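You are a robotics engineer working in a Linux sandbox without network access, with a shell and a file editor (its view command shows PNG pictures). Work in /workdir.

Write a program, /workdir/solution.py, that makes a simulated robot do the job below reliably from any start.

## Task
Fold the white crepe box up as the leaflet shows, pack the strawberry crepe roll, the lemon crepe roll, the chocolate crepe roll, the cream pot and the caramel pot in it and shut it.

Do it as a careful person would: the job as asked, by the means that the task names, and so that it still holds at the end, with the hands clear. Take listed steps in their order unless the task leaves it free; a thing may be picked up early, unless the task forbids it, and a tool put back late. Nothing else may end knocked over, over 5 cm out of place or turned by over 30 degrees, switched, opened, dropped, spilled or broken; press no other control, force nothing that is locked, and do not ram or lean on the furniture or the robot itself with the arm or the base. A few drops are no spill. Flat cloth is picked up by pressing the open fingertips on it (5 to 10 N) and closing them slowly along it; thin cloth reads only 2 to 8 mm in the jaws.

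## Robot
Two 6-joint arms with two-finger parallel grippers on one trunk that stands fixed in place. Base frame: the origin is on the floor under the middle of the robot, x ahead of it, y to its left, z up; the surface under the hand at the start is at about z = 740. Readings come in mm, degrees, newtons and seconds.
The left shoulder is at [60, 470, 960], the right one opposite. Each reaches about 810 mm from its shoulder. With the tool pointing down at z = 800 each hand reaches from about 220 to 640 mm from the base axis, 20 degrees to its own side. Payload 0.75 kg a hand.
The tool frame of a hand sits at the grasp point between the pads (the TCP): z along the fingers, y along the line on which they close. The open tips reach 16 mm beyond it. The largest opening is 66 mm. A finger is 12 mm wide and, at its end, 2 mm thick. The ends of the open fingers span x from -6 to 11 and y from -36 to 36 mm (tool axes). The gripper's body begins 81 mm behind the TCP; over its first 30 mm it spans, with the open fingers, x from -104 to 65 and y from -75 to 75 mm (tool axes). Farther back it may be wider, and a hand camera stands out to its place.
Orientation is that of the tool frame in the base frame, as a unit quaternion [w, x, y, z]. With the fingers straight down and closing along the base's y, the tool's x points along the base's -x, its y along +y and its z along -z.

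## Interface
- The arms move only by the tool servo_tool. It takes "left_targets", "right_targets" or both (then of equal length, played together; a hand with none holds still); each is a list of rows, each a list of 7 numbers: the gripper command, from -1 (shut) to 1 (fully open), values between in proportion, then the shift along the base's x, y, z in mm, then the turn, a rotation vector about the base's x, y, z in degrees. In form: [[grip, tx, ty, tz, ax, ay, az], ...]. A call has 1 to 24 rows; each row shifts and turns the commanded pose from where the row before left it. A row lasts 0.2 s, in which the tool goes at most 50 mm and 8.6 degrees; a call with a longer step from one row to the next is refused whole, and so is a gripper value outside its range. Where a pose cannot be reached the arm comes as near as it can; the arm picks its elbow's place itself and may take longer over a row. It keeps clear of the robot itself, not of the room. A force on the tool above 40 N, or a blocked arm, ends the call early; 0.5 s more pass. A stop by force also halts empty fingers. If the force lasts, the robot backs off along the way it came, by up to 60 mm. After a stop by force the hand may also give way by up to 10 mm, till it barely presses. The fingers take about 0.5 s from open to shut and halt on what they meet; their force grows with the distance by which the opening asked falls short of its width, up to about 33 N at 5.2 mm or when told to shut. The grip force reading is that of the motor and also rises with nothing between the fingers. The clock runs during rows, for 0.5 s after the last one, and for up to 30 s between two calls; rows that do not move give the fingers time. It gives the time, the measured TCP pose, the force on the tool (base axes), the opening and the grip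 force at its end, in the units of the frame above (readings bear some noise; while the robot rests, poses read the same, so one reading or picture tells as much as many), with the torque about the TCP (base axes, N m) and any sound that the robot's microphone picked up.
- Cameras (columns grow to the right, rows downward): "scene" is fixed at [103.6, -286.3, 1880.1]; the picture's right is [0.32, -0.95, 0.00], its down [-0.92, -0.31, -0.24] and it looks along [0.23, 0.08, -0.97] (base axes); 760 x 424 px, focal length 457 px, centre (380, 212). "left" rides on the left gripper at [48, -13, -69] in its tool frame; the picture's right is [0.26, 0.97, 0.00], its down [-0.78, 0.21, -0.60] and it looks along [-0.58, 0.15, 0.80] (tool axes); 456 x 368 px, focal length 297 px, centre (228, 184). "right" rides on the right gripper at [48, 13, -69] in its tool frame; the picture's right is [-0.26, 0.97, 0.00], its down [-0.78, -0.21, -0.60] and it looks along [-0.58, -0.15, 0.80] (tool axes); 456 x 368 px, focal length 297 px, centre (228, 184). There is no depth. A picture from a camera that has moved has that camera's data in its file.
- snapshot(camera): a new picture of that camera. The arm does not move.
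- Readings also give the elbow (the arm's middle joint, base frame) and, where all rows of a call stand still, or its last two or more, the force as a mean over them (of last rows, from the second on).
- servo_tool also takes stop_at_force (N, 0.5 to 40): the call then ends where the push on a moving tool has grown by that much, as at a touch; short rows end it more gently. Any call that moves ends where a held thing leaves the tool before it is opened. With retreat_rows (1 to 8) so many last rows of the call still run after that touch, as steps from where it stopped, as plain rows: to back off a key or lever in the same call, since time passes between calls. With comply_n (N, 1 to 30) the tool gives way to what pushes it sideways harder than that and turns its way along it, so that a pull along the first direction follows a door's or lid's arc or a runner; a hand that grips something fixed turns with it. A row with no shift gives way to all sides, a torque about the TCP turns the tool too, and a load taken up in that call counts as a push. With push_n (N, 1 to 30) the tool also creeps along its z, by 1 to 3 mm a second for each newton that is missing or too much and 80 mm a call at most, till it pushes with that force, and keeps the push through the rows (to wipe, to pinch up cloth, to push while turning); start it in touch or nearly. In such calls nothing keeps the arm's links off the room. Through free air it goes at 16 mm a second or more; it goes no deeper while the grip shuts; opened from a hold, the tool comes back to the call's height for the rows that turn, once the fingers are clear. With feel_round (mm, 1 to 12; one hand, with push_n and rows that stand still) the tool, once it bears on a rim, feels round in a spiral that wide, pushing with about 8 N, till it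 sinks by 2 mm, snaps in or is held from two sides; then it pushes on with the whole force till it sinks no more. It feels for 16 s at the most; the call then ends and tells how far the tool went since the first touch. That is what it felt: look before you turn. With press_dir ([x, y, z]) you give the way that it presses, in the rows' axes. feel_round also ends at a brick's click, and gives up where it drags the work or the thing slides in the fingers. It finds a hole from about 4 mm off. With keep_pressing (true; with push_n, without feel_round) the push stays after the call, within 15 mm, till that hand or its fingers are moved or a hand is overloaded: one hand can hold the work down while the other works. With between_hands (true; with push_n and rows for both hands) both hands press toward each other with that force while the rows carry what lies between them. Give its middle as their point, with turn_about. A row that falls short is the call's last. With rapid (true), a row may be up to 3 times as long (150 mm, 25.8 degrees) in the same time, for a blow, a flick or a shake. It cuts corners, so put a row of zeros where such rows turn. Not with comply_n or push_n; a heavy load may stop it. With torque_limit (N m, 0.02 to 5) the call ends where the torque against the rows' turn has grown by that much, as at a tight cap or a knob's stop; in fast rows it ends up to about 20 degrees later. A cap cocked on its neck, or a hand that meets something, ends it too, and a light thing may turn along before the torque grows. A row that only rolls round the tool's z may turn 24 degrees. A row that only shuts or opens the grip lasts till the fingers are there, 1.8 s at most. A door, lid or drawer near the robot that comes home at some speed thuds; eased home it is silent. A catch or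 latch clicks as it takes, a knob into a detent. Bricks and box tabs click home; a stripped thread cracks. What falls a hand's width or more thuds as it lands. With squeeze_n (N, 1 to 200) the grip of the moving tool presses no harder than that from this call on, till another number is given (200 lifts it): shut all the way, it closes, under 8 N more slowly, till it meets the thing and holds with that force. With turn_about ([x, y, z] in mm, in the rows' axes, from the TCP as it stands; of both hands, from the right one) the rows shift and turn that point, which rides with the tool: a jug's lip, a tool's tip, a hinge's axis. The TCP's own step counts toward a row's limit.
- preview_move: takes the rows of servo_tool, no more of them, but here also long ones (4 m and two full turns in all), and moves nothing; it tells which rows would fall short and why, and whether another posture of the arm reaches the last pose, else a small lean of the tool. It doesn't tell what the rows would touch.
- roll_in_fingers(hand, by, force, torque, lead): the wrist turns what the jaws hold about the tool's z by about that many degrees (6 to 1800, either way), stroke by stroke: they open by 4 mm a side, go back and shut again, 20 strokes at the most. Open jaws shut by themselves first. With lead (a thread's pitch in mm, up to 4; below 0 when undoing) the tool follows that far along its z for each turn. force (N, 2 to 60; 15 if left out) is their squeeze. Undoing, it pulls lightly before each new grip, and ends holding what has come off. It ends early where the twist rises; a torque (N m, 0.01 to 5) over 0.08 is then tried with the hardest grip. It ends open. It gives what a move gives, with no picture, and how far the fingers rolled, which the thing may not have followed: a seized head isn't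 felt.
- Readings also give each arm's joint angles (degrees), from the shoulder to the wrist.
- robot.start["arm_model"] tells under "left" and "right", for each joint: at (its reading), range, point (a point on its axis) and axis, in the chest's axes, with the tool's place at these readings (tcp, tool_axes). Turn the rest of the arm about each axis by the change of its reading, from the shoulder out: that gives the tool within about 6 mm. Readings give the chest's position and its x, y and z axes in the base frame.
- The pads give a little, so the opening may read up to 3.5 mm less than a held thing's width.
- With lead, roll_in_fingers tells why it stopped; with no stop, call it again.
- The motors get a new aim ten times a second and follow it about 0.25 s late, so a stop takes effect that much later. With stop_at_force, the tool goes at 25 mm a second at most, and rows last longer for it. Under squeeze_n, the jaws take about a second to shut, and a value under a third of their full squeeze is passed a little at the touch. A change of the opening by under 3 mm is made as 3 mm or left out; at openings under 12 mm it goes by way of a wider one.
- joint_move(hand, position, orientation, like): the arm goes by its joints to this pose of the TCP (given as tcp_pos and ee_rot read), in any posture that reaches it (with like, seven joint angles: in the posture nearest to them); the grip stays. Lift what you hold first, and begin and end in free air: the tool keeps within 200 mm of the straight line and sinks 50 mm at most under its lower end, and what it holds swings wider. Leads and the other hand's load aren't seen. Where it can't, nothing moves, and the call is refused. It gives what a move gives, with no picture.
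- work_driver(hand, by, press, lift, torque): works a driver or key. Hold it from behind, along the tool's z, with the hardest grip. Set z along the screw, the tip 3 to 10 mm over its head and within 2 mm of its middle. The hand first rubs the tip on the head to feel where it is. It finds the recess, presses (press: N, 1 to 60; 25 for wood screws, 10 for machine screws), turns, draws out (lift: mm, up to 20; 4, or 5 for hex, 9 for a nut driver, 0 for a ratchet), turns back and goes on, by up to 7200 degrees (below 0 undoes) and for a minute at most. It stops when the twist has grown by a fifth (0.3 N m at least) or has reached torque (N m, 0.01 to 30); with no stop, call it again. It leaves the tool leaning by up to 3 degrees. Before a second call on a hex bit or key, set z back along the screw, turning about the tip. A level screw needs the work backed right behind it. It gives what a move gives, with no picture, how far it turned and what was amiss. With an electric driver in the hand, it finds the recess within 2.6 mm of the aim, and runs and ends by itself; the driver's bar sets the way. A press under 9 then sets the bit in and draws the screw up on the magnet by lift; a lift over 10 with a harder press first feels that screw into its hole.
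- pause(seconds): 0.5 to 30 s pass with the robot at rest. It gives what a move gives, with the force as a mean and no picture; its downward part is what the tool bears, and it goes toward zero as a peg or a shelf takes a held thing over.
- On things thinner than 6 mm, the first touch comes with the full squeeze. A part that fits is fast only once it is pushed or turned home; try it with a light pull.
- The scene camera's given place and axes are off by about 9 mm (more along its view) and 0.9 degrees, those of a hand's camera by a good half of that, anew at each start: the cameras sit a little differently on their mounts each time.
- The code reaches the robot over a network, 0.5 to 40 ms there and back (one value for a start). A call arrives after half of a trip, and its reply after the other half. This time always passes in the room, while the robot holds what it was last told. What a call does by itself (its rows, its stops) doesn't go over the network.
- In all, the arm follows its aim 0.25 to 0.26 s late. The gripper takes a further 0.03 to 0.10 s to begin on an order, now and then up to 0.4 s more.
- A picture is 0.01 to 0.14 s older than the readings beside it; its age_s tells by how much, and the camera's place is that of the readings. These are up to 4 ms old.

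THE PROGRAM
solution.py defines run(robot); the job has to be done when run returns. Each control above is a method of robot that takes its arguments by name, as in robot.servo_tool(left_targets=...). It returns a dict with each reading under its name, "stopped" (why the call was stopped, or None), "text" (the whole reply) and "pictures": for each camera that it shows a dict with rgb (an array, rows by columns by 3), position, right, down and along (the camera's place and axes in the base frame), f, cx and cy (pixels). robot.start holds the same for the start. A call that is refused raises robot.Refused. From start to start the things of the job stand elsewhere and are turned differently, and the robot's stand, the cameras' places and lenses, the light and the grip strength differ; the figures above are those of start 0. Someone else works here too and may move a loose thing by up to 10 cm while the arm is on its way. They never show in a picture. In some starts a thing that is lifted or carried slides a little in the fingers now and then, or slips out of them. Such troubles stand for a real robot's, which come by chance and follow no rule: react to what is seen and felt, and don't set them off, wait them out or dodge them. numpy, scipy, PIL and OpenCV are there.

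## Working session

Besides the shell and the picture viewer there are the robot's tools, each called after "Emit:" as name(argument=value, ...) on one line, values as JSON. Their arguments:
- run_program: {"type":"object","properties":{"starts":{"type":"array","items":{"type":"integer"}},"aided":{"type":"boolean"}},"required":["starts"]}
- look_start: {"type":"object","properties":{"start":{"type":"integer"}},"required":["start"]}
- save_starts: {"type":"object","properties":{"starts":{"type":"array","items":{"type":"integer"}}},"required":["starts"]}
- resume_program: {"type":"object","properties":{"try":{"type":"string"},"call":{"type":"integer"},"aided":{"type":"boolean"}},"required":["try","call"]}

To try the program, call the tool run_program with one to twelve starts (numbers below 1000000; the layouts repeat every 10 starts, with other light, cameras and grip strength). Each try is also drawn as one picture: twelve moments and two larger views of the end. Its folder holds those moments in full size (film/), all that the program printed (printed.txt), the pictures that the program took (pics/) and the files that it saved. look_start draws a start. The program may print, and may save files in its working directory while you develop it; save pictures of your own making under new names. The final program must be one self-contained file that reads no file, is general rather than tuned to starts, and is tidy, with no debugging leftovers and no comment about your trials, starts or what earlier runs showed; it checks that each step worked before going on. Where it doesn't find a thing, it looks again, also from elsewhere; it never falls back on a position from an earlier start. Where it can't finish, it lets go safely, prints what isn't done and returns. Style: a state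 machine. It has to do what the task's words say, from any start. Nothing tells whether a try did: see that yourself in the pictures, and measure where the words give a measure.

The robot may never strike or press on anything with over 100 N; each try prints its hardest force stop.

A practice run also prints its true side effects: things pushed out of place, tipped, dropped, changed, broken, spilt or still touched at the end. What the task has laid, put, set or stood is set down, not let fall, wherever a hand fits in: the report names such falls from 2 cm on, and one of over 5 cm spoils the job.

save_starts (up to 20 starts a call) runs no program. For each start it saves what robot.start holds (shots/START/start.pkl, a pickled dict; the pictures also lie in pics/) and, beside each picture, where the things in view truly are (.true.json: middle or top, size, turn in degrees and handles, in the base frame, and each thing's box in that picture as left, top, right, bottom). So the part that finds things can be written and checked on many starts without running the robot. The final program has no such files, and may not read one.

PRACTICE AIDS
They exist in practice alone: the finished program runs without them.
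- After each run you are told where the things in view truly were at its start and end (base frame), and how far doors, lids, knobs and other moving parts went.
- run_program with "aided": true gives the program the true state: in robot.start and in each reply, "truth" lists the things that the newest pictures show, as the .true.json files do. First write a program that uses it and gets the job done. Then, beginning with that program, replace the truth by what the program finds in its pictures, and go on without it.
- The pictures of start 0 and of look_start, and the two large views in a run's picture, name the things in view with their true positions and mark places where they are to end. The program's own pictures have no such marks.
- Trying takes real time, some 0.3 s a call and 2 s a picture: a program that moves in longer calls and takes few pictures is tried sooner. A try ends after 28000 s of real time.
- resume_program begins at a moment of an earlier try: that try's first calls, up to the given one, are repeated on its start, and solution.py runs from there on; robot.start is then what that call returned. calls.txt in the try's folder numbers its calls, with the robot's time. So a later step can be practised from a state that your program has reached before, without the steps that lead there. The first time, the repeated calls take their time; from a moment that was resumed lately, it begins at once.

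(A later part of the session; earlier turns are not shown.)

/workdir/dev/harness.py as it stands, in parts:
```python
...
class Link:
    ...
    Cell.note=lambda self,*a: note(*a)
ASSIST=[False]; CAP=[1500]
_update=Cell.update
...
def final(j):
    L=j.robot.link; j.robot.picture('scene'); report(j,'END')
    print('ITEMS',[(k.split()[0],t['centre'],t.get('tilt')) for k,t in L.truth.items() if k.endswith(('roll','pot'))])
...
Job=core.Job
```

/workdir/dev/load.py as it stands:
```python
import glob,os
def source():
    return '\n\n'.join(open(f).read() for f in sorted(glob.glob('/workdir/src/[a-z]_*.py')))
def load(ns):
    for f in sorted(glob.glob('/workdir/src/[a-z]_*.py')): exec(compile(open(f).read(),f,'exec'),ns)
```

```bash
cd /workdir; sed -i 's/CAP=\[1500\]/CAP=[1900]/' dev/harness.py; cat > solution.py <<'E'
import sys; sys.path.insert(0,'/workdir/dev')
from harness import *
@experiment
def run(robot):
    j=Job(Link(robot)); j.run(); final(j)
E
cp solution.py tmp/full.py
python3 - <<'E'
import sys; sys.path.insert(0,'/workdir/dev')
from harness import *
import builtins,dis,types
# undefined global names
names=set(core.__dict__)|set(dir(builtins))
def walk(c):
    for i in dis.get_instructions(c):
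        if i.opname in('LOAD_GLOBAL',) and i.argval not in names: print('undefined',i.argval,c.co_name)
    for k in c.co_consts:
        if isinstance(k,types.CodeType): walk(k)
import load
walk(compile(load.source(),'x','exec'))
print('ok')
E
sed -n 1,60p dev/replay.py
```

```text
ok
"""Replay a run's survey offline from its saved pictures."""
from core import *
import json,glob,os
def shot(path):
    d=json.load(open(path[:-4]+'.json')); d['rgb']=cv2.imread(path)[...,::-1].copy(); return d
class Replay:
    def __init__(s,run):
        n=int(run.split('start')[1]); s.start=pickle.load(open(f'/workdir/shots/{n}/start.pkl','rb'))
        s.files={k:sorted(glob.glob(f'/workdir/runs/{run}/pics/*_{k}.png'))[1:] for k in ('left','right','scene')}
        s.mount={}
        for k in ('left','right'):
            w,x,y,z=s.start[k+'_ee_rot']; R=Rotation.from_quat([x,y,z,w]).as_matrix(); P=s.start['pictures'][k]
            s.mount[k]=(R.T@(np.array(P['position'])-s.start[k+'_tcp_pos']),R.T@np.column_stack([P['right'],P['down'],P['along']]))
        s.reply=dict(s.start); s.reply['stopped']=None; s.robot=None
    def servo_tool(s,**k):
        for h in ('left','right'):
            if s.parked: continue
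            P=shot(s.files[h][0]); A=np.column_stack([P['right'],P['down'],P['along']]); R=Rotation.from_matrix(A@s.mount[h][1].T)
            x,y,z,w=R.as_quat(); s.reply[h+'_ee_rot']=[w,x,y,z]; s.reply[h+'_tcp_pos']=np.array(P['position'])-R.as_matrix()@s.mount[h][0]
        return s.reply
    pause=servo_tool
    def snapshot(s,camera): return {'pictures':{camera:shot(s.files[camera].pop(0))}}
def survey(run):
    L=Replay(run); L.parked=True; j=Job(L)
    def park(*a):
        for arm in j.robot.arms: arm.read=arm.aim=arm.reach(arm.rest)
    j.choose_rests(); park(); scene=j.find_blank()
    if cos(j.box.pose[5])<0: j.robot.mirror(); j.choose_rests(); scene=j.find_blank()
    j.box.pose[5]=wrap(j.box.pose[5]); L.parked=False
    return j,j.calibrate(scene)
```

Emit:
run_program(starts=[0,1,2,3,4,15,16,27,8,9,30,19], aided=true)

```text
start 0: the program ran to its end; ended at 1111 s after 739 calls; force stops 0; side effects: none; picture: runs/108_start0/film.png
truly, at the start (base frame, mm): white crepe box middle [397.0, 154.0, 741.0], turned 178.0 degrees; strawberry crepe roll middle [451.0, 466.0, 750.0], turned -32.0 degrees; white crepe box inside top [397.0, 152.0, 743.0], turned 178.0 degrees; lemon crepe roll middle [654.0, 356.0, 750.0], turned -144.0 degrees; chocolate crepe roll middle [624.0, -430.0, 750.0], turned -144.0 degrees; cream pot middle [348.0, -395.0, 750.0], turned -99.0 degrees; caramel pot middle [328.0, -513.0, 750.0], turned -80.0 degrees; white crepe box right lid wing middle [271.0, -107.0, 741.0], turned to 0.0 degrees (shut 90.0, open 0.0); white crepe box lid middle [389.0, -107.0, 741.0], turned to 0.0 degrees (shut 90.0, open 0.0); white crepe box lid flap middle [385.0, -231.0, 741.0], turned to 0.0 degrees (shut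 90.0, open 0.0); white crepe box right side middle [269.0, 158.0, 741.0], turned to 0.0 degrees (shut 90.0, open 0.0); white crepe box right front ear middle [273.0, 290.0, 741.0], turned to -0.0 degrees (shut 90.0, open 0.0); white crepe box front wall middle [401.0, 287.0, 741.0], turned to -0.0 degrees (shut 90.0, open 0.0); white crepe box right back ear middle [265.0, 25.0, 741.0], turned to 0.0 degrees (shut 90.0, open 0.0); white crepe box back wall middle [393.0, 21.0, 741.0], turned to -0.0 degrees (shut 90.0, open 0.0); white crepe box left lid wing middle [507.0, -115.0, 741.0], turned to 0.0 degrees (shut 90.0, open 0.0)
truly, at the end (base frame, mm): white crepe box middle [409.0, -9.0, 741.0], turned 180.0 degrees; strawberry crepe roll middle [456.0, 16.0, 753.0], turned -91.0 degrees; white crepe box inside top [409.0, -10.0, 743.0], turned 180.0 degrees; lemon crepe roll middle [402.0, 11.0, 753.0], turned -92.0 degrees; chocolate crepe roll middle [351.0, 8.0, 753.0], turned -90.0 degrees; cream pot middle [435.0, -81.0, 753.0], turned -31.0 degrees; white crepe box right lid wing middle [312.0, -12.0, 770.0], turned to 90.1 degrees (shut 90.0, open 0.0); white crepe box right side middle [307.0, -8.0, 768.0], turned to 89.6 degrees (shut 90.0, open 0.0); white crepe box wall top middle [409.0, 95.0, 795.0], turned to 83.5 degrees (shut 90.0, open 0.0); white crepe box front wall middle [409.0, 98.0, 768.0], turned to 89.5 degrees (shut 90.0, open 0.0); white crepe box back wall middle [408.0, -116.0, 768.0], turned to 87.9 degrees (shut 90.0, open 0.0); white crepe box inner wall middle [409.0, 91.0, 769.0], turned to 95.7 degrees (shut 90.0, open 0.0)
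truly, parts that move: white crepe box right lid wing turns from 90 (shut) to 0 (open) degrees: 0 at the start, 0 to 164 on the way, 90.1 at the end; white crepe box lid turns from 90 (shut) to 0 (open) degrees: 0 at the start, -0.2 to 94.1 on the way, 94 at the end; white crepe box lid flap turns from 90 (shut) to 0 (open) degrees: 0 at the start, 0 to 119.6 on the way, 85.9 at the end; white crepe box right side turns from 90 (shut) to 0 (open) degrees: 0 at the start, 0 to 141 on the way, 89.6 at the end; white crepe box right front ear turns from 90 (shut) to 0 (open) degrees: -0 at the start, -10.5 to 154.3 on the way, 89.6 at the end; white crepe box front wall turns from 90 (shut) to 0 (open) degrees: -0 at the start, -0.2 to 91.1 on the way, 89.5 at the end; white crepe box right back ear turns from 90 (shut) to 0 (open) degrees: 0 at the start, -1 to 160.2 on the way, 89.9 at the end; white crepe box back wall turns from 90 (shut) to 0 (open) degrees: -0 at the start, -0.5 to 90.5 on the way, 87.9 at the end

start 1: the program ran to its end; ended at 850 s after 584 calls; force stops 3, the hardest at 46 N; side effects: takeaway lid is still touched; takeaway does not stay where it was left; picture: runs/108_start1/film.png
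truly, at the start (base frame, mm): white crepe box middle [487.0, -20.0, 741.0], turned -178.0 degrees; strawberry crepe roll middle [384.0, 328.0, 750.0], turned -49.0 degrees; white crepe box inside top [487.0, -22.0, 743.0], turned -178.0 degrees; lemon crepe roll middle [609.0, 349.0, 750.0], turned -95.0 degrees; chocolate crepe roll middle [735.0, -402.0, 750.0], turned 110.0 degrees; cream pot middle [339.0, -415.0, 750.0], turned -160.0 degrees; caramel pot middle [585.0, -493.0, 750.0], turned 176.0 degrees; white crepe box right lid wing middle [378.0, -289.0, 741.0], turned to 0.0 degrees (shut 90.0, open 0.0); white crepe box lid middle [496.0, -281.0, 741.0], turned to 0.0 degrees (shut 90.0, open 0.0); white crepe box right front ear middle [354.0, 108.0, 741.0], turned to -0.0 degrees (shut 90.0, open 0.0); white crepe box right back ear middle [363.0, -157.0, 741.0], turned to 0.0 degrees (shut 90.0, open 0.0); white crepe box lid flap middle [500.0, -405.0, 741.0], turned to 0.0 degrees (shut 90.0, open 0.0); white crepe box back wall middle [491.0, -153.0, 741.0], turned to -0.0 degrees (shut 90.0, open 0.0); white crepe box right side middle [358.0, -25.0, 741.0], turned to 0.0 degrees (shut 90.0, open 0.0); white crepe box left lid wing middle [614.0, -281.0, 741.0], turned to 0.0 degrees (shut 90.0, open 0.0); white crepe box front wall middle [482.0, 113.0, 741.0], turned to -0.0 degrees (shut 90.0, open 0.0)
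truly, at the end (base frame, mm): white crepe box middle [134.0, 51.0, 1041.0], turned 159.0 degrees; strawberry crepe roll middle [421.0, 440.0, 750.0], turned 0.0 degrees; lemon crepe roll middle [543.0, 481.0, 750.0], turned -90.0 degrees; chocolate crepe roll middle [735.0, -402.0, 750.0], turned 110.0 degrees; cream pot middle [351.0, -523.0, 750.0], turned -120.0 degrees; caramel pot middle [585.0, -493.0, 750.0], turned 176.0 degrees; white crepe box left lid wing middle [127.0, -226.0, 983.0], turned to 92.4 degrees (shut 90.0, open 0.0); white crepe box lid middle [66.0, -201.0, 1056.0], turned to -3.0 degrees (shut 90.0, open 0.0); white crepe box lid flap middle [29.0, -319.0, 1061.0], turned to 0.6 degrees (shut 90.0, open 0.0); white crepe box front wall middle [181.0, 150.0, 1046.0], turned to 89.5 degrees (shut 90.0, open 0.0); white crepe box right lid wing middle [38.0, -193.0, 1150.0], turned to 93.8 degrees (shut 90.0, open 0.0); white crepe box back wall middle [103.0, -78.0, 1051.0], turned to -1.6 degrees (shut 90.0, open 0.0); white crepe box wall top middle [203.0, 143.0, 1059.0], turned to 84.9 degrees (shut 90.0, open 0.0); white crepe box left back ear middle [166.0, -70.0, 999.0], turned to 83.0 degrees (shut 90.0, open 0.0); white crepe box right side middle [109.0, 64.0, 1143.0], turned to 88.9 degrees (shut 90.0, open 0.0); white crepe box right back ear middle [99.0, -43.0, 1125.0], turned to 85.1 degrees (shut 90.0, open 0.0)
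truly, parts that move: white crepe box right lid wing turns from 90 (shut) to 0 (open) degrees: 0 at the start, -0.1 to 166.6 on the way, 93.8 at the end; white crepe box lid turns from 90 (shut) to 0 (open) degrees: 0 at the start, -6.6 to 0.2 on the way, -3 at the end; white crepe box right front ear turns from 90 (shut) to 0 (open) degrees: -0 at the start, -10.4 to 156.6 on the way, 89.6 at the end; white crepe box right back ear turns from 90 (shut) to 0 (open) degrees: 0 at the start, -10.6 to 158.6 on the way, 85.1 at the end; white crepe box lid flap turns from 90 (shut) to 0 (open) degrees: 0 at the start, 0 to 0.7 on the way, 0.6 at the end; white crepe box back wall turns from 90 (shut) to 0 (open) degrees: -0 at the start, -4.4 to 0.6 on the way, -1.6 at the end; white crepe box right side turns from 90 (shut) to 0 (open) degrees: 0 at the start, 0 to 140.9 on the way, 88.9 at the end; white crepe box left lid wing turns from 90 (shut) to 0 (open) degrees: 0 at the start, 0 to 168.2 on the way, 92.4 at the end

start 2: the program ran to its end; ended at 1131 s after 755 calls; force stops 0; side effects: none; picture: runs/108_start2/film.png
truly, at the start (base frame, mm): white crepe box middle [447.0, -49.0, 741.0], turned 2.0 degrees; strawberry crepe roll middle [435.0, 433.0, 750.0], turned -143.0 degrees; lemon crepe roll middle [591.0, 417.0, 750.0], turned -131.0 degrees; chocolate crepe roll middle [347.0, -393.0, 750.0], turned -29.0 degrees; cream pot middle [344.0, -538.0, 750.0], turned 166.0 degrees; caramel pot middle [474.0, -521.0, 750.0], turned -147.0 degrees; white crepe box left back ear middle [314.0, 79.0, 741.0], turned to 0.0 degrees (shut 90.0, open 0.0); white crepe box back wall middle [442.0, 85.0, 741.0], turned to -0.0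 degrees (shut 90.0, open 0.0); white crepe box left lid wing middle [319.0, 212.0, 741.0], turned to 0.0 degrees (shut 90.0, open 0.0); white crepe box inner wall middle [455.0, -241.0, 741.0], turned to 0.0 degrees (shut 90.0, open 0.0); white crepe box left side middle [319.0, -54.0, 741.0], turned to 0.0 degrees (shut 90.0, open 0.0); white crepe box lid middle [437.0, 213.0, 741.0], turned to 0.0 degrees (shut 90.0, open 0.0); white crepe box wall top middle [454.0, -212.0, 741.0], turned to -0.0 degrees (shut 90.0, open 0.0); white crepe box front wall middle [453.0, -182.0, 741.0], turned to -0.0 degrees (shut 90.0, open 0.0); white crepe box left front ear middle [325.0, -186.0, 741.0], turned to -0.0 degrees (shut 90.0, open 0.0); white crepe box right front ear middle [580.0, -176.0, 741.0], turned to -0.0 degrees (shut 90.0, open 0.0)
truly, at the end (base frame, mm): white crepe box middle [405.0, 13.0, 741.0], turned -1.0 degrees; strawberry crepe roll middle [455.0, 45.0, 753.0], turned -91.0 degrees; lemon crepe roll middle [400.0, 39.0, 753.0], turned 89.0 degrees; cream pot middle [433.0, -57.0, 753.0], turned -85.0 degrees; caramel pot middle [366.0, -52.0, 753.0], turned -159.0 degrees; white crepe box left back ear middle [334.0, 118.0, 768.0], turned to 89.9 degrees (shut 90.0, open 0.0); white crepe box left front ear middle [330.0, -89.0, 768.0], turned to 89.6 degrees (shut 90.0, open 0.0); white crepe box left lid wing middle [310.0, 19.0, 773.0], turned to 94.5 degrees (shut 90.0, open 0.0); white crepe box left side middle [303.0, 15.0, 768.0], turned to 89.3 degrees (shut 90.0, open 0.0); white crepe box wall top middle [403.0, -90.0, 795.0], turned to 84.2 degrees (shut 90.0, open 0.0); white crepe box back wall middle [407.0, 121.0, 768.0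], turned to 87.9 degrees (shut 90.0, open 0.0); white crepe box front wall middle [403.0, -93.0, 768.0], turned to 89.5 degrees (shut 90.0, open 0.0)
truly, parts that move: white crepe box left back ear turns from 90 (shut) to 0 (open) degrees: 0 at the start, -1 to 157.6 on the way, 89.9 at the end; white crepe box back wall turns from 90 (shut) to 0 (open) degrees: -0 at the start, -2.9 to 90.5 on the way, 87.9 at the end; white crepe box left lid wing turns from 90 (shut) to 0 (open) degrees: 0 at the start, 0 to 169.8 on the way, 94.5 at the end; white crepe box inner wall turns from 90 (shut) to 0 (open) degrees: 0 at the start, -0.4 to 129.7 on the way, 95 at the end; white crepe box left side turns from 90 (shut) to 0 (open) degrees: 0 at the start, 0 to 142.4 on the way, 89.3 at the end; white crepe box lid turns from 90 (shut) to 0 (open) degrees: 0 at the start, -0.3 to 92.6 on the way, 92.6 at the end; white crepe box wall top turns from 90 (shut) to 0 (open) degrees: -0 at the start, -0.3 to 87.3 on the way, 84.2 at the end; white crepe box front wall turns from 90 (shut) to 0 (open) degrees: -0 at the start, -0.2 to 90.7 on the way, 89.5 at the end

start 3: the program ran to its end; ended at 1400 s after 972 calls; force stops 0; side effects: none; picture: runs/108_start3/film.png
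truly, at the start (base frame, mm): white crepe box middle [446.0, 94.0, 741.0], turned -174.0 degrees; strawberry crepe roll middle [510.0, 460.0, 750.0], turned 2.0 degrees; white crepe box inside top [446.0, 93.0, 743.0], turned -174.0 degrees; lemon crepe roll middle [376.0, 347.0, 750.0], turned 18.0 degrees; chocolate crepe roll middle [641.0, -338.0, 750.0], turned 161.0 degrees; cream pot middle [482.0, -394.0, 750.0], turned 10.0 degrees; caramel pot middle [545.0, -498.0, 750.0], turned -169.0 degrees; white crepe box right side middle [319.0, 81.0, 741.0], turned to 0.0 degrees (shut 90.0, open 0.0); white crepe box right back ear middle [332.0, -51.0, 741.0], turned to 0.0 degrees (shut 90.0, open 0.0); white crepe box right lid wing middle [356.0, -181.0, 741.0], turned to 0.0 degrees (shut 90.0, open 0.0); white crepe box right front ear middle [305.0, 213.0, 741.0], turned to -0.0 degrees (shut 90.0, open 0.0); white crepe box back wall middle [460.0, -38.0, 741.0], turned to -0.0 degrees (shut 90.0, open 0.0); white crepe box front wall middle [433.0, 227.0, 741.0], turned to -0.0 degrees (shut 90.0, open 0.0); white crepe box lid middle [473.0, -166.0, 741.0], turned to 0.0 degrees (shut 90.0, open 0.0); white crepe box wall top middle [430.0, 257.0, 741.0], turned to -0.0 degrees (shut 90.0, open 0.0); white crepe box inner wall middle [427.0, 286.0, 741.0], turned to 0.0 degrees (shut 90.0, open 0.0)
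truly, at the end (base frame, mm): white crepe box middle [403.0, -13.0, 741.0], turned 180.0 degrees; strawberry crepe roll middle [448.0, 11.0, 753.0], turned -89.0 degrees; white crepe box inside top [403.0, -15.0, 743.0], turned 180.0 degrees; lemon crepe roll middle [397.0, 15.0, 753.0], turned -89.0 degrees; cream pot middle [420.0, -81.0, 753.0], turned 90.0 degrees; white crepe box right back ear middle [330.0, -117.0, 768.0], turned to 89.7 degrees (shut 90.0, open 0.0); white crepe box right lid wing middle [306.0, -17.0, 773.0], turned to 89.9 degrees (shut 90.0, open 0.0); white crepe box right side middle [301.0, -13.0, 768.0], turned to 89.3 degrees (shut 90.0, open 0.0); white crepe box wall top middle [403.0, 90.0, 795.0], turned to 82.3 degrees (shut 90.0, open 0.0); white crepe box back wall middle [403.0, -121.0, 768.0], turned to 87.6 degrees (shut 90.0, open 0.0); white crepe box front wall middle [403.0, 93.0, 768.0], turned to 89.5 degrees (shut 90.0, open 0.0); white crepe box inner wall middle [403.0, 86.0, 769.0], turned to 96.9 degrees (shut 90.0, open 0.0); white crepe box lid flap middle [403.0, 82.0, 771.0], turned to 87.1 degrees (shut 90.0, open 0.0); white crepe box lid middle [403.0, -21.0, 794.0], turned to 92.6 degrees (shut 90.0, open 0.0)
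truly, parts that move: white crepe box right side turns from 90 (shut) to 0 (open) degrees: 0 at the start, -0.3 to 140.5 on the way, 89.3 at the end; white crepe box right back ear turns from 90 (shut) to 0 (open) degrees: 0 at the start, -1 to 155 on the way, 89.7 at the end; white crepe box right lid wing turns from 90 (shut) to 0 (open) degrees: 0 at the start, -0.1 to 165 on the way, 89.9 at the end; white crepe box right front ear turns from 90 (shut) to 0 (open) degrees: -0 at the start, -1.7 to 157.8 on the way, 90.8 at the end; white crepe box back wall turns from 90 (shut) to 0 (open) degrees: -0 at the start, -1.5 to 90.5 on the way, 87.6 at the end; white crepe box front wall turns from 90 (shut) to 0 (open) degrees: -0 at the start, -0.2 to 90.5 on the way, 89.5 at the end; white crepe box lid turns from 90 (shut) to 0 (open) degrees: 0 at the start, -0.1 to 92.6 on the way, 92.6 at the end; white crepe box wall top turns from 90 (shut) to 0 (open) degrees: -0 at the start, -0.4 to 86.2 on the way, 82.3 at the end

start 4: the program ran to its end; ended at 1234 s after 828 calls; force stops 1, the hardest at 41 N; side effects: none; picture: runs/108_start4/film.png
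truly, at the start (base frame, mm): white crepe box middle [465.0, 59.0, 741.0], turned -175.0 degrees; strawberry crepe roll middle [405.0, 439.0, 750.0], turned 113.0 degrees; white crepe box inside top [465.0, 57.0, 743.0], turned -175.0 degrees; lemon crepe roll middle [693.0, 336.0, 750.0], turned -178.0 degrees; chocolate crepe roll middle [404.0, -426.0, 750.0], turned -164.0 degrees; cream pot middle [303.0, -165.0, 750.0], turned -116.0 degrees; caramel pot middle [668.0, -333.0, 750.0], turned -6.0 degrees; white crepe box right front ear middle [325.0, 179.0, 741.0], turned to -0.0 degrees (shut 90.0, open 0.0); white crepe box right side middle [337.0, 47.0, 741.0], turned to 0.0 degrees (shut 90.0, open 0.0); white crepe box right back ear middle [350.0, -85.0, 741.0], turned to 0.0 degrees (shut 90.0, open 0.0); white crepe box front wall middle [452.0, 192.0, 741.0], turned to -0.0 degrees (shut 90.0, open 0.0); white crepe box wall top middle [449.0, 221.0, 741.0], turned to -0.0 degrees (shut 90.0, open 0.0); white crepe box inner wall middle [447.0, 250.0, 741.0], turned to 0.0 degrees (shut 90.0, open 0.0); white crepe box right lid wing middle [372.0, -216.0, 741.0], turned to 0.0 degrees (shut 90.0, open 0.0); white crepe box back wall middle [478.0, -74.0, 741.0], turned to -0.0 degrees (shut 90.0, open 0.0); white crepe box lid middle [490.0, -201.0, 741.0], turned to 0.0 degrees (shut 90.0, open 0.0)
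truly, at the end (base frame, mm): white crepe box middle [401.0, -20.0, 741.0], turned -180.0 degrees; strawberry crepe roll middle [446.0, 11.0, 753.0], turned 91.0 degrees; white crepe box inside top [401.0, -22.0, 743.0], turned -180.0 degrees; lemon crepe roll middle [397.0, 11.0, 753.0], turned 90.0 degrees; cream pot middle [425.0, -84.0, 753.0], turned -86.0 degrees; white crepe box right back ear middle [329.0, -124.0, 768.0], turned to 90.1 degrees (shut 90.0, open 0.0); white crepe box right lid wing middle [304.0, -24.0, 772.0], turned to 90.8 degrees (shut 90.0, open 0.0); white crepe box right side middle [299.0, -21.0, 768.0], turned to 89.4 degrees (shut 90.0, open 0.0); white crepe box back wall middle [401.0, -128.0, 768.0], turned to 87.9 degrees (shut 90.0, open 0.0); white crepe box wall top middle [400.0, 83.0, 795.0], turned to 80.9 degrees (shut 90.0, open 0.0); white crepe box front wall middle [400.0, 86.0, 768.0], turned to 89.5 degrees (shut 90.0, open 0.0); white crepe box inner wall middle [400.0, 79.0, 770.0], turned to 98.2 degrees (shut 90.0, open 0.0); white crepe box lid flap middle [400.0, 75.0, 769.0], turned to 87.0 degrees (shut 90.0, open 0.0); white crepe box lid middle [401.0, -27.0, 793.0], turned to 92.9 degrees (shut 90.0, open 0.0)
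truly, parts that move: white crepe box right front ear turns from 90 (shut) to 0 (open) degrees: -0 at the start, -1.1 to 156.7 on the way, 89.6 at the end; white crepe box right side turns from 90 (shut) to 0 (open) degrees: 0 at the start, -1.4 to 142.7 on the way, 89.4 at the end; white crepe box right back ear turns from 90 (shut) to 0 (open) degrees: 0 at the start, -14.5 to 154.7 on the way, 90.1 at the end; white crepe box front wall turns from 90 (shut) to 0 (open) degrees: -0 at the start, -0.2 to 90.6 on the way, 89.5 at the end; white crepe box wall top turns from 90 (shut) to 0 (open) degrees: -0 at the start, -0.8 to 84.7 on the way, 80.9 at the end; white crepe box inner wall turns from 90 (shut) to 0 (open) degrees: 0 at the start, 0 to 129.3 on the way, 98.2 at the end; white crepe box right lid wing turns from 90 (shut) to 0 (open) degrees: 0 at the start, -0.1 to 166.9 on the way, 90.8 at the end; white crepe box back wall turns from 90 (shut) to 0 (open) degrees: -0 at the start, -1.3 to 90.5 on the way, 87.9 at the end

start 15: the program ran to its end; ended at 1314 s after 884 calls; force stops 2, the hardest at 40 N; side effects: none; picture: runs/108_start15/film.png
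truly, at the start (base frame, mm): white crepe box middle [403.0, 8.0, 741.0], turned 158.0 degrees; strawberry crepe roll middle [324.0, 419.0, 750.0], turned 125.0 degrees; white crepe box inside top [402.0, 6.0, 743.0], turned 158.0 degrees; lemon crepe roll middle [626.0, 372.0, 750.0], turned 5.0 degrees; chocolate crepe roll middle [392.0, -511.0, 750.0], turned 166.0 degrees; cream pot middle [566.0, -303.0, 750.0], turned -111.0 degrees; white crepe box right front ear middle [333.0, 179.0, 741.0], turned to -0.0 degrees (shut 90.0, open 0.0); white crepe box right side middle [284.0, 56.0, 741.0], turned to 0.0 degrees (shut 90.0, open 0.0); white crepe box front wall middle [452.0, 131.0, 741.0], turned to -0.0 degrees (shut 90.0, open 0.0); white crepe box wall top middle [463.0, 159.0, 741.0], turned to -0.0 degrees (shut 90.0, open 0.0); white crepe box inner wall middle [474.0, 186.0, 741.0], turned to 0.0 degrees (shut 90.0, open 0.0); white crepe box right back ear middle [234.0, -67.0, 741.0], turned to 0.0 degrees (shut 90.0, open 0.0); white crepe box back wall middle [353.0, -116.0, 741.0], turned to -0.0 degrees (shut 90.0, open 0.0); white crepe box left front ear middle [571.0, 83.0, 741.0], turned to -0.0 degrees (shut 90.0, open 0.0); white crepe box left side middle [521.0, -40.0, 741.0], turned to 0.0 degrees (shut 90.0, open 0.0); leaflet middle [693.0, 71.0, 873.0], turned -86.0 degrees
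truly, at the end (base frame, mm): white crepe box middle [402.0, -16.0, 741.0], turned 180.0 degrees; strawberry crepe roll middle [446.0, 12.0, 753.0], turned 90.0 degrees; white crepe box inside top [402.0, -18.0, 743.0], turned 180.0 degrees; lemon crepe roll middle [392.0, 13.0, 753.0], turned 89.0 degrees; chocolate crepe roll middle [340.0, 4.0, 753.0], turned -90.0 degrees; cream pot middle [428.0, -81.0, 753.0], turned -150.0 degrees; white crepe box right back ear middle [329.0, -119.0, 768.0], turned to 89.8 degrees (shut 90.0, open 0.0); white crepe box wall top middle [402.0, 88.0, 795.0], turned to 83.0 degrees (shut 90.0, open 0.0); white crepe box front wall middle [402.0, 91.0, 768.0], turned to 89.5 degrees (shut 90.0, open 0.0); white crepe box inner wall middle [402.0, 84.0, 769.0], turned to 96.1 degrees (shut 90.0, open 0.0); white crepe box lid flap middle [402.0, 79.0, 769.0], turned to 86.8 degrees (shut 90.0, open 0.0); white crepe box back wall middle [401.0, -124.0, 768.0], turned to 87.8 degrees (shut 90.0, open 0.0); white crepe box right side middle [300.0, -16.0, 768.0], turned to 89.4 degrees (shut 90.0, open 0.0); white crepe box right lid wing middle [306.0, -19.0, 772.0], turned to 94.1 degrees (shut 90.0, open 0.0); white crepe box lid middle [402.0, -23.0, 793.0], turned to 93.0 degrees (shut 90.0, open 0.0)
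truly, parts that move: white crepe box right front ear turns from 90 (shut) to 0 (open) degrees: -0 at the start, -4.4 to 157.6 on the way, 89.6 at the end; white crepe box right side turns from 90 (shut) to 0 (open) degrees: 0 at the start, 0 to 137.5 on the way, 89.4 at the end; white crepe box front wall turns from 90 (shut) to 0 (open) degrees: -0 at the start, -0.2 to 90.5 on the way, 89.5 at the end; white crepe box wall top turns from 90 (shut) to 0 (open) degrees: -0 at the start, -0.5 to 87.3 on the way, 83 at the end; white crepe box inner wall turns from 90 (shut) to 0 (open) degrees: 0 at the start, -0.1 to 125 on the way, 96.1 at the end; white crepe box right back ear turns from 90 (shut) to 0 (open) degrees: 0 at the start, -0.9 to 155.8 on the way, 89.8 at the end; white crepe box back wall turns from 90 (shut) to 0 (open) degrees: -0 at the start, -2.5 to 90.5 on the way, 87.8 at the end; white crepe box left front ear turns from 90 (shut) to 0 (open) degrees: -0 at the start, -5.9 to 159.9 on the way, 89.6 at the end

start 16: the program ran to its end; ended at 1383 s after 948 calls; force stops 1, the hardest at 40 N; side effects: none; picture: runs/108_start16/film.png
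truly, at the start (base frame, mm): white crepe box middle [437.0, 29.0, 741.0], turned 175.0 degrees; strawberry crepe roll middle [337.0, 269.0, 750.0], turned 62.0 degrees; white crepe box inside top [437.0, 28.0, 743.0], turned 175.0 degrees; lemon crepe roll middle [552.0, 361.0, 750.0], turned 165.0 degrees; chocolate crepe roll middle [591.0, -384.0, 750.0], turned -9.0 degrees; cream pot middle [582.0, -525.0, 750.0], turned -39.0 degrees; caramel pot middle [444.0, -480.0, 750.0], turned -56.0 degrees; white crepe box right side middle [310.0, 41.0, 741.0], turned to 0.0 degrees (shut 90.0, open 0.0); white crepe box right front ear middle [322.0, 173.0, 741.0], turned to -0.0 degrees (shut 90.0, open 0.0); white crepe box front wall middle [449.0, 162.0, 741.0], turned to -0.0 degrees (shut 90.0, open 0.0); white crepe box wall top middle [452.0, 192.0, 741.0], turned to -0.0 degrees (shut 90.0, open 0.0); white crepe box right back ear middle [298.0, -91.0, 741.0], turned to 0.0 degrees (shut 90.0, open 0.0); white crepe box right lid wing middle [296.0, -224.0, 741.0], turned to 0.0 degrees (shut 90.0, open 0.0); white crepe box lid middle [414.0, -231.0, 741.0], turned to 0.0 degrees (shut 90.0, open 0.0); white crepe box inner wall middle [455.0, 221.0, 741.0], turned to 0.0 degrees (shut 90.0, open 0.0); white crepe box back wall middle [425.0, -103.0, 741.0], turned to -0.0 degrees (shut 90.0, open 0.0)
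truly, at the end (base frame, mm): white crepe box middle [397.0, -16.0, 741.0], turned -180.0 degrees; strawberry crepe roll middle [448.0, 14.0, 753.0], turned 91.0 degrees; white crepe box inside top [397.0, -18.0, 743.0], turned -180.0 degrees; lemon crepe roll middle [400.0, 8.0, 753.0], turned -90.0 degrees; chocolate crepe roll middle [346.0, 12.0, 753.0], turned 90.0 degrees; cream pot middle [428.0, -79.0, 753.0], turned 62.0 degrees; white crepe box right back ear middle [326.0, -120.0, 768.0], turned to 90.3 degrees (shut 90.0, open 0.0); white crepe box wall top middle [397.0, 88.0, 795.0], turned to 82.1 degrees (shut 90.0, open 0.0); white crepe box front wall middle [397.0, 91.0, 768.0], turned to 89.5 degrees (shut 90.0, open 0.0); white crepe box inner wall middle [397.0, 84.0, 769.0], turned to 97.1 degrees (shut 90.0, open 0.0); white crepe box lid flap middle [397.0, 79.0, 766.0], turned to 86.2 degrees (shut 90.0, open 0.0); white crepe box right lid wing middle [301.0, -20.0, 770.0], turned to 92.2 degrees (shut 90.0, open 0.0); white crepe box right side middle [296.0, -17.0, 768.0], turned to 89.6 degrees (shut 90.0, open 0.0); white crepe box back wall middle [398.0, -123.0, 768.0], turned to 88.2 degrees (shut 90.0, open 0.0); white crepe box lid middle [397.0, -23.0, 791.0], turned to 93.7 degrees (shut 90.0, open 0.0)
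truly, parts that move: white crepe box right side turns from 90 (shut) to 0 (open) degrees: 0 at the start, -0.1 to 138.1 on the way, 89.6 at the end; white crepe box right front ear turns from 90 (shut) to 0 (open) degrees: -0 at the start, -5.4 to 156.3 on the way, 89.6 at the end; white crepe box front wall turns from 90 (shut) to 0 (open) degrees: -0 at the start, -0.2 to 90.5 on the way, 89.5 at the end; white crepe box wall top turns from 90 (shut) to 0 (open) degrees: -0 at the start, -0.6 to 85.9 on the way, 82.1 at the end; white crepe box right back ear turns from 90 (shut) to 0 (open) degrees: 0 at the start, -0.8 to 157.5 on the way, 90.3 at the end; white crepe box right lid wing turns from 90 (shut) to 0 (open) degrees: 0 at the start, 0 to 167.4 on the way, 92.2 at the end; white crepe box lid turns from 90 (shut) to 0 (open) degrees: 0 at the start, -0.3 to 93.7 on the way, 93.7 at the end; white crepe box inner wall turns from 90 (shut) to 0 (open) degrees: 0 at the start, -0.5 to 124.1 on the way, 97.1 at the end

start 27: the program ran to its end; ended at 1173 s after 804 calls; force stops 0; side effects: none; picture: runs/108_start27/film.png
truly, at the start (base frame, mm): white crepe box middle [382.0, 119.0, 741.0], turned -178.0 degrees; strawberry crepe roll middle [368.0, 434.0, 750.0], turned 124.0 degrees; white crepe box inside top [382.0, 118.0, 743.0], turned -178.0 degrees; lemon crepe roll middle [658.0, 469.0, 750.0], turned 116.0 degrees; chocolate crepe roll middle [541.0, -427.0, 750.0], turned -160.0 degrees; cream pot middle [376.0, -387.0, 750.0], turned -77.0 degrees; caramel pot middle [307.0, -403.0, 750.0], turned -171.0 degrees; white crepe box front wall middle [377.0, 253.0, 741.0], turned to -0.0 degrees (shut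 90.0, open 0.0); white crepe box wall top middle [376.0, 282.0, 741.0], turned to -0.0 degrees (shut 90.0, open 0.0); white crepe box left side middle [510.0, 124.0, 741.0], turned to 0.0 degrees (shut 90.0, open 0.0); white crepe box right side middle [254.0, 114.0, 741.0], turned to 0.0 degrees (shut 90.0, open 0.0); white crepe box inner wall middle [375.0, 312.0, 741.0], turned to 0.0 degrees (shut 90.0, open 0.0); white crepe box left front ear middle [505.0, 257.0, 741.0], turned to -0.0 degrees (shut 90.0, open 0.0); white crepe box right front ear middle [249.0, 247.0, 741.0], turned to -0.0 degrees (shut 90.0, open 0.0); white crepe box back wall middle [387.0, -14.0, 741.0], turned to -0.0 degrees (shut 90.0, open 0.0); white crepe box left back ear middle [515.0, -8.0, 741.0], turned to 0.0 degrees (shut 90.0, open 0.0)
truly, at the end (base frame, mm): white crepe box middle [405.0, -7.0, 742.0], turned -180.0 degrees; strawberry crepe roll middle [356.0, 564.0, 750.0], turned 31.0 degrees; white crepe box inside top [405.0, -9.0, 743.0], turned -180.0 degrees; lemon crepe roll middle [658.0, 469.0, 750.0], turned 116.0 degrees; chocolate crepe roll middle [477.0, -540.0, 750.0], turned -149.0 degrees; cream pot middle [375.0, -499.0, 750.0], turned -76.0 degrees; caramel pot middle [319.0, -559.0, 750.0], turned 159.0 degrees; white crepe box right lid wing middle [310.0, -273.0, 763.0], turned to 94.9 degrees (shut 90.0, open 0.0); white crepe box lid flap middle [406.0, -379.0, 762.0], turned to 66.7 degrees (shut 90.0, open 0.0); white crepe box lid middle [406.0, -269.0, 741.0], turned to 0.1 degrees (shut 90.0, open 0.0); white crepe box wall top middle [404.0, 96.0, 795.0], turned to 83.9 degrees (shut 90.0, open 0.0); white crepe box right back ear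 middle [332.0, -114.0, 769.0], turned to 83.3 degrees (shut 90.0, open 0.0); white crepe box left lid wing middle [503.0, -272.0, 763.0], turned to 89.3 degrees (shut 90.0, open 0.0); white crepe box inner wall middle [404.0, 92.0, 769.0], turned to 95.3 degrees (shut 90.0, open 0.0); white crepe box back wall middle [405.0, -141.0, 742.0], turned to -0.1 degrees (shut 90.0, open 0.0); white crepe box right side middle [303.0, -8.0, 768.0], turned to 89.0 degrees (shut 90.0, open 0.0)
truly, parts that move: white crepe box front wall turns from 90 (shut) to 0 (open) degrees: -0 at the start, -0.2 to 90.9 on the way, 89.5 at the end; white crepe box wall top turns from 90 (shut) to 0 (open) degrees: -0 at the start, -0.3 to 87.5 on the way, 83.9 at the end; white crepe box left side turns from 90 (shut) to 0 (open) degrees: 0 at the start, 0 to 137.2 on the way, 88.9 at the end; white crepe box right side turns from 90 (shut) to 0 (open) degrees: 0 at the start, 0 to 139.1 on the way, 89 at the end; white crepe box inner wall turns from 90 (shut) to 0 (open) degrees: 0 at the start, -0.3 to 125.3 on the way, 95.3 at the end; white crepe box left front ear turns from 90 (shut) to 0 (open) degrees: -0 at the start, -3.9 to 160 on the way, 89.6 at the end; white crepe box right front ear turns from 90 (shut) to 0 (open) degrees: -0 at the start, -6.8 to 157.1 on the way, 89.6 at the end; white crepe box back wall turns from 90 (shut) to 0 (open) degrees: -0 at the start, -0.8 to 1.7 on the way, -0.1 at the end

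start 8: the program ran to its end; ended at 1187 s after 790 calls; force stops 1, the hardest at 40 N; side effects: none; picture: runs/108_start8/film.png
truly, at the start (base frame, mm): white crepe box middle [338.0, 122.0, 741.0], turned 162.0 degrees; strawberry crepe roll middle [322.0, 466.0, 750.0], turned -99.0 degrees; white crepe box inside top [338.0, 120.0, 743.0], turned 162.0 degrees; lemon crepe roll middle [511.0, 485.0, 750.0], turned 174.0 degrees; chocolate crepe roll middle [416.0, -287.0, 750.0], turned -11.0 degrees; cream pot middle [601.0, -288.0, 750.0], turned 13.0 degrees; caramel pot middle [353.0, -364.0, 750.0], turned -43.0 degrees; white crepe box front wall middle [380.0, 249.0, 741.0], turned to -0.0 degrees (shut 90.0, open 0.0); white crepe box wall top middle [389.0, 277.0, 741.0], turned to -0.0 degrees (shut 90.0, open 0.0); white crepe box left side middle [460.0, 82.0, 741.0], turned to 0.0 degrees (shut 90.0, open 0.0); white crepe box left front ear middle [501.0, 208.0, 741.0], turned to -0.0 degrees (shut 90.0, open 0.0); white crepe box inner wall middle [398.0, 305.0, 741.0], turned to -0.0 degrees (shut 90.0, open 0.0); white crepe box right side middle [217.0, 162.0, 741.0], turned to 0.0 degrees (shut 90.0, open 0.0); white crepe box right front ear middle [258.0, 288.0, 741.0], turned to -0.0 degrees (shut 90.0, open 0.0); white crepe box back wall middle [297.0, -5.0, 741.0], turned to -0.0 degrees (shut 90.0, open 0.0); white crepe box left back ear middle [419.0, -44.0, 741.0], turned to 0.0 degrees (shut 90.0, open 0.0)
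truly, at the end (base frame, mm): white crepe box middle [400.0, -17.0, 741.0], turned -179.0 degrees; strawberry crepe roll middle [443.0, 11.0, 753.0], turned 91.0 degrees; white crepe box inside top [400.0, -19.0, 743.0], turned -179.0 degrees; lemon crepe roll middle [386.0, 10.0, 753.0], turned 91.0 degrees; cream pot middle [418.0, -86.0, 753.0], turned -31.0 degrees; white crepe box right back ear middle [329.0, -121.0, 768.0], turned to 90.5 degrees (shut 90.0, open 0.0); white crepe box right lid wing middle [305.0, -22.0, 771.0], turned to 95.3 degrees (shut 90.0, open 0.0); white crepe box right side middle [298.0, -19.0, 768.0], turned to 89.5 degrees (shut 90.0, open 0.0); white crepe box wall top middle [398.0, 87.0, 795.0], turned to 81.9 degrees (shut 90.0, open 0.0); white crepe box back wall middle [401.0, -124.0, 768.0], turned to 88.4 degrees (shut 90.0, open 0.0); white crepe box front wall middle [398.0, 90.0, 768.0], turned to 89.5 degrees (shut 90.0, open 0.0); white crepe box inner wall middle [398.0, 83.0, 769.0], turned to 97.3 degrees (shut 90.0, open 0.0); white crepe box lid flap middle [398.0, 78.0, 768.0], turned to 86.9 degrees (shut 90.0, open 0.0); white crepe box lid middle [400.0, -23.0, 792.0], turned to 93.0 degrees (shut 90.0, open 0.0)
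truly, parts that move: white crepe box front wall turns from 90 (shut) to 0 (open) degrees: -0 at the start, -0.2 to 90.9 on the way, 89.5 at the end; white crepe box wall top turns from 90 (shut) to 0 (open) degrees: -0 at the start, -0.3 to 85.3 on the way, 81.9 at the end; white crepe box left side turns from 90 (shut) to 0 (open) degrees: 0 at the start, 0 to 137.8 on the way, 88.9 at the end; white crepe box left front ear turns from 90 (shut) to 0 (open) degrees: -0 at the start, -4.9 to 160.7 on the way, 89.6 at the end; white crepe box inner wall turns from 90 (shut) to 0 (open) degrees: -0 at the start, -0.4 to 130.4 on the way, 97.3 at the end; white crepe box right side turns from 90 (shut) to 0 (open) degrees: 0 at the start, 0 to 142.5 on the way, 89.5 at the end; white crepe box right front ear turns from 90 (shut) to 0 (open) degrees: -0 at the start, -13.7 to 155.5 on the way, 89.6 at the end; white crepe box back wall turns from 90 (shut) to 0 (open) degrees: -0 at the start, -1 to 90.5 on the way, 88.4 at the end

start 9: the program ran to its end; ended at 1143 s after 758 calls; force stops 0; side effects: none; picture: runs/108_start9/film.png
truly, at the start (base frame, mm): white crepe box middle [373.0, 83.0, 741.0], turned 152.0 degrees; strawberry crepe roll middle [439.0, 422.0, 750.0], turned -106.0 degrees; white crepe box inside top [372.0, 81.0, 743.0], turned 152.0 degrees; lemon crepe roll middle [619.0, 268.0, 750.0], turned 172.0 degrees; chocolate crepe roll middle [421.0, -328.0, 750.0], turned -69.0 degrees; cream pot middle [417.0, -511.0, 750.0], turned 27.0 degrees; caramel pot middle [573.0, -483.0, 750.0], turned -40.0 degrees; white crepe box left lid wing middle [355.0, -207.0, 741.0], turned to 0.0 degrees (shut 90.0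, open 0.0); white crepe box left back ear middle [425.0, -94.0, 741.0], turned to 0.0 degrees (shut 90.0, open 0.0); white crepe box lid middle [252.0, -149.0, 741.0], turned to 0.0 degrees (shut 90.0, open 0.0); white crepe box right side middle [259.0, 142.0, 741.0], turned to 0.0 degrees (shut 90.0, open 0.0); white crepe box back wall middle [311.0, -35.0, 741.0], turned to -0.0 degrees (shut 90.0, open 0.0); white crepe box lid flap middle [194.0, -258.0, 741.0], turned to 0.0 degrees (shut 90.0, open 0.0); white crepe box front wall middle [434.0, 201.0, 741.0], turned to -0.0 degrees (shut 90.0, open 0.0); white crepe box right front ear middle [320.0, 260.0, 741.0], turned to -0.0 degrees (shut 90.0, open 0.0); white crepe box right back ear middle [198.0, 25.0, 741.0], turned to 0.0 degrees (shut 90.0, open 0.0)
truly, at the end (base frame, mm): white crepe box middle [407.0, -13.0, 741.0], turned 179.0 degrees; strawberry crepe roll middle [450.0, 18.0, 753.0], turned -91.0 degrees; white crepe box inside top [407.0, -15.0, 743.0], turned 179.0 degrees; lemon crepe roll middle [397.0, 17.0, 753.0], turned 89.0 degrees; cream pot middle [424.0, -80.0, 753.0], turned 116.0 degrees; white crepe box right back ear middle [333.0, -115.0, 768.0], turned to 90.3 degrees (shut 90.0, open 0.0); white crepe box right lid wing middle [311.0, -15.0, 771.0], turned to 93.0 degrees (shut 90.0, open 0.0); white crepe box right side middle [305.0, -11.0, 768.0], turned to 89.5 degrees (shut 90.0, open 0.0); white crepe box wall top middle [408.0, 91.0, 795.0], turned to 83.1 degrees (shut 90.0, open 0.0); white crepe box back wall middle [405.0, -120.0, 768.0], turned to 88.1 degrees (shut 90.0, open 0.0); white crepe box front wall middle [408.0, 94.0, 768.0], turned to 89.5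 degrees (shut 90.0, open 0.0); white crepe box inner wall middle [408.0, 87.0, 769.0], turned to 96.1 degrees (shut 90.0, open 0.0); white crepe box lid flap middle [408.0, 83.0, 767.0], turned to 86.6 degrees (shut 90.0, open 0.0); white crepe box lid middle [406.0, -20.0, 792.0], turned to 93.3 degrees (shut 90.0, open 0.0)
truly, parts that move: white crepe box left lid wing turns from 90 (shut) to 0 (open) degrees: 0 at the start, 0 to 161.5 on the way, 89.6 at the end; white crepe box left back ear turns from 90 (shut) to 0 (open) degrees: 0 at the start, -6.4 to 159.3 on the way, 90.3 at the end; white crepe box lid turns from 90 (shut) to 0 (open) degrees: 0 at the start, 0 to 93.3 on the way, 93.3 at the end; white crepe box right side turns from 90 (shut) to 0 (open) degrees: 0 at the start, 0 to 141.1 on the way, 89.5 at the end; white crepe box back wall turns from 90 (shut) to 0 (open) degrees: -0 at the start, -0.9 to 90.5 on the way, 88.1 at the end; white crepe box lid flap turns from 90 (shut) to 0 (open) degrees: 0 at the start, 0 to 120.9 on the way, 86.6 at the end; white crepe box front wall turns from 90 (shut) to 0 (open) degrees: -0 at the start, -0.2 to 91 on the way, 89.5 at the end; white crepe box right front ear turns from 90 (shut) to 0 (open) degrees: -0 at the start, -10.8 to 155.7 on the way, 89.6 at the end

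start 30: the program ran to its end; ended at 1532 s after 954 calls; force stops 0; side effects: none; picture: runs/108_start30/film.png
truly, at the start (base frame, mm): white crepe box middle [397.0, 154.0, 741.0], turned 178.0 degrees; strawberry crepe roll middle [451.0, 466.0, 750.0], turned -32.0 degrees; white crepe box inside top [397.0, 152.0, 743.0], turned 178.0 degrees; lemon crepe roll middle [654.0, 356.0, 750.0], turned -144.0 degrees; chocolate crepe roll middle [624.0, -430.0, 750.0], turned -144.0 degrees; cream pot middle [348.0, -395.0, 750.0], turned -99.0 degrees; caramel pot middle [328.0, -513.0, 750.0], turned -80.0 degrees; white crepe box lid flap middle [385.0, -231.0, 741.0], turned to 0.0 degrees (shut 90.0, open 0.0); white crepe box lid middle [389.0, -107.0, 741.0], turned to 0.0 degrees (shut 90.0, open 0.0); white crepe box right side middle [269.0, 158.0, 741.0], turned to 0.0 degrees (shut 90.0, open 0.0); white crepe box right lid wing middle [271.0, -107.0, 741.0], turned to 0.0 degrees (shut 90.0, open 0.0); white crepe box back wall middle [393.0, 21.0, 741.0], turned to -0.0 degrees (shut 90.0, open 0.0); white crepe box right back ear middle [265.0, 25.0, 741.0], turned to 0.0 degrees (shut 90.0, open 0.0); white crepe box left lid wing middle [507.0, -115.0, 741.0], turned to 0.0 degrees (shut 90.0, open 0.0); white crepe box front wall middle [401.0, 287.0, 741.0], turned to -0.0 degrees (shut 90.0, open 0.0); white crepe box right front ear middle [273.0, 290.0, 741.0], turned to -0.0 degrees (shut 90.0, open 0.0)
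truly, at the end (base frame, mm): white crepe box middle [471.0, -88.0, 741.0], turned 160.0 degrees; strawberry crepe roll middle [524.0, -69.0, 753.0], turned -109.0 degrees; white crepe box inside top [471.0, -90.0, 743.0], turned 160.0 degrees; lemon crepe roll middle [469.0, -53.0, 753.0], turned -110.0 degrees; chocolate crepe roll middle [421.0, -46.0, 753.0], turned -110.0 degrees; cream pot middle [476.0, -158.0, 753.0], turned -109.0 degrees; white crepe box right back ear middle [368.0, -161.0, 769.0], turned to 89.1 degrees (shut 90.0, open 0.0); white crepe box right lid wing middle [375.0, -70.0, 838.0], turned to 91.6 degrees (shut 90.0, open 0.0); white crepe box lid middle [461.0, -117.0, 853.0], turned to 61.4 degrees (shut 90.0, open 0.0); white crepe box back wall middle [434.0, -191.0, 768.0], turned to 82.9 degrees (shut 90.0, open 0.0); white crepe box right side middle [375.0, -53.0, 768.0], turned to 89.0 degrees (shut 90.0, open 0.0); white crepe box lid flap middle [496.0, -19.0, 914.0], turned to 32.5 degrees (shut 90.0, open 0.0)
truly, parts that move: white crepe box lid flap turns from 90 (shut) to 0 (open) degrees: 0 at the start, -5.8 to 120.4 on the way, 32.5 at the end; white crepe box lid turns from 90 (shut) to 0 (open) degrees: 0 at the start, -1.3 to 89.3 on the way, 61.4 at the end; white crepe box right side turns from 90 (shut) to 0 (open) degrees: 0 at the start, 0 to 140 on the way, 89 at the end; white crepe box right lid wing turns from 90 (shut) to 0 (open) degrees: 0 at the start, 0 to 167.1 on the way, 91.6 at the end; white crepe box back wall turns from 90 (shut) to 0 (open) degrees: -0 at the start, -2.5 to 90.5 on the way, 82.9 at the end; white crepe box right back ear turns from 90 (shut) to 0 (open) degrees: 0 at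 the start, -1.1 to 159.6 on the way, 89.1 at the end; white crepe box left lid wing turns from 90 (shut) to 0 (open) degrees: 0 at the start, 0 to 172 on the way, 96.4 at the end; white crepe box front wall turns from 90 (shut) to 0 (open) degrees: -0 at the start, -0.2 to 90.5 on the way, 89.6 at the end

start 19: the program ran to its end; ended at 1846 s after 1280 calls; force stops 1, the hardest at 40 N; side effects: none; picture: runs/108_start19/film.png
truly, at the start (base frame, mm): white crepe box middle [373.0, 83.0, 741.0], turned 152.0 degrees; strawberry crepe roll middle [439.0, 422.0, 750.0], turned -106.0 degrees; white crepe box inside top [372.0, 81.0, 743.0], turned 152.0 degrees; lemon crepe roll middle [619.0, 268.0, 750.0], turned 172.0 degrees; chocolate crepe roll middle [421.0, -328.0, 750.0], turned -69.0 degrees; cream pot middle [417.0, -511.0, 750.0], turned 27.0 degrees; white crepe box left lid wing middle [355.0, -207.0, 741.0], turned to 0.0 degrees (shut 90.0, open 0.0); white crepe box left back ear middle [425.0, -94.0, 741.0], turned to 0.0 degrees (shut 90.0, open 0.0); white crepe box lid middle [252.0, -149.0, 741.0], turned to 0.0 degrees (shut 90.0, open 0.0); white crepe box back wall middle [311.0, -35.0, 741.0], turned to -0.0 degrees (shut 90.0, open 0.0); white crepe box lid flap middle [194.0, -258.0, 741.0], turned to 0.0 degrees (shut 90.0, open 0.0); white crepe box right side middle [259.0, 142.0, 741.0], turned to 0.0 degrees (shut 90.0, open 0.0); white crepe box left side middle [486.0, 24.0, 741.0], turned to 0.0 degrees (shut 90.0, open 0.0); white crepe box right front ear middle [320.0, 260.0, 741.0], turned to -0.0 degrees (shut 90.0, open 0.0); white crepe box front wall middle [434.0, 201.0, 741.0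], turned to -0.0 degrees (shut 90.0, open 0.0); white crepe box wall top middle [448.0, 228.0, 741.0], turned to -0.0 degrees (shut 90.0, open 0.0)
truly, at the end (base frame, mm): white crepe box middle [404.0, -16.0, 741.0], turned 179.0 degrees; strawberry crepe roll middle [450.0, 14.0, 753.0], turned 89.0 degrees; white crepe box inside top [404.0, -18.0, 743.0], turned 179.0 degrees; lemon crepe roll middle [393.0, 15.0, 753.0], turned -91.0 degrees; chocolate crepe roll middle [345.0, 4.0, 753.0], turned -91.0 degrees; cream pot middle [443.0, -87.0, 753.0], turned 6.0 degrees; caramel pot middle [432.0, -535.0, 750.0], turned 12.0 degrees; white crepe box right lid wing middle [305.0, -280.0, 763.0], turned to 94.7 degrees (shut 90.0, open 0.0); white crepe box right back ear middle [329.0, -123.0, 769.0], turned to 81.8 degrees (shut 90.0, open 0.0); white crepe box lid middle [400.0, -277.0, 741.0], turned to -0.0 degrees (shut 90.0, open 0.0); white crepe box lid flap middle [399.0, -388.0, 761.0], turned to 64.3 degrees (shut 90.0, open 0.0); white crepe box right side middle [302.0, -15.0, 768.0], turned to 88.9 degrees (shut 90.0, open 0.0); white crepe box back wall middle [402.0, -149.0, 741.0], turned to 0.0 degrees (shut 90.0, open 0.0); white crepe box left lid wing middle [495.0, -282.0, 762.0], turned to 96.3 degrees (shut 90.0, open 0.0); white crepe box left back ear middle [475.0, -123.0, 769.0], turned to 83.9 degrees (shut 90.0, open 0.0); white crepe box wall top middle [405.0, 87.0, 795.0], turned to 83.1 degrees (shut 90.0, open 0.0)
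truly, parts that move: white crepe box left lid wing turns from 90 (shut) to 0 (open) degrees: 0 at the start, 0 to 170.9 on the way, 96.3 at the end; white crepe box left back ear turns from 90 (shut) to 0 (open) degrees: 0 at the start, -5.7 to 159.8 on the way, 83.9 at the end; white crepe box lid turns from 90 (shut) to 0 (open) degrees: 0 at the start, -0.1 to 0.7 on the way, -0 at the end; white crepe box back wall turns from 90 (shut) to 0 (open) degrees: -0 at the start, -2.1 to 1.4 on the way, 0 at the end; white crepe box lid flap turns from 90 (shut) to 0 (open) degrees: 0 at the start, 0 to 123.2 on the way, 64.3 at the end; white crepe box right side turns from 90 (shut) to 0 (open) degrees: 0 at the start, 0 to 140.3 on the way, 88.9 at the end; white crepe box left side turns from 90 (shut) to 0 (open) degrees: 0 at the start, 0 to 138.2 on the way, 88.9 at the end; white crepe box right front ear turns from 90 (shut) to 0 (open) degrees: -0 at the start, -9.1 to 154.2 on the way, 89.6 at the end
```

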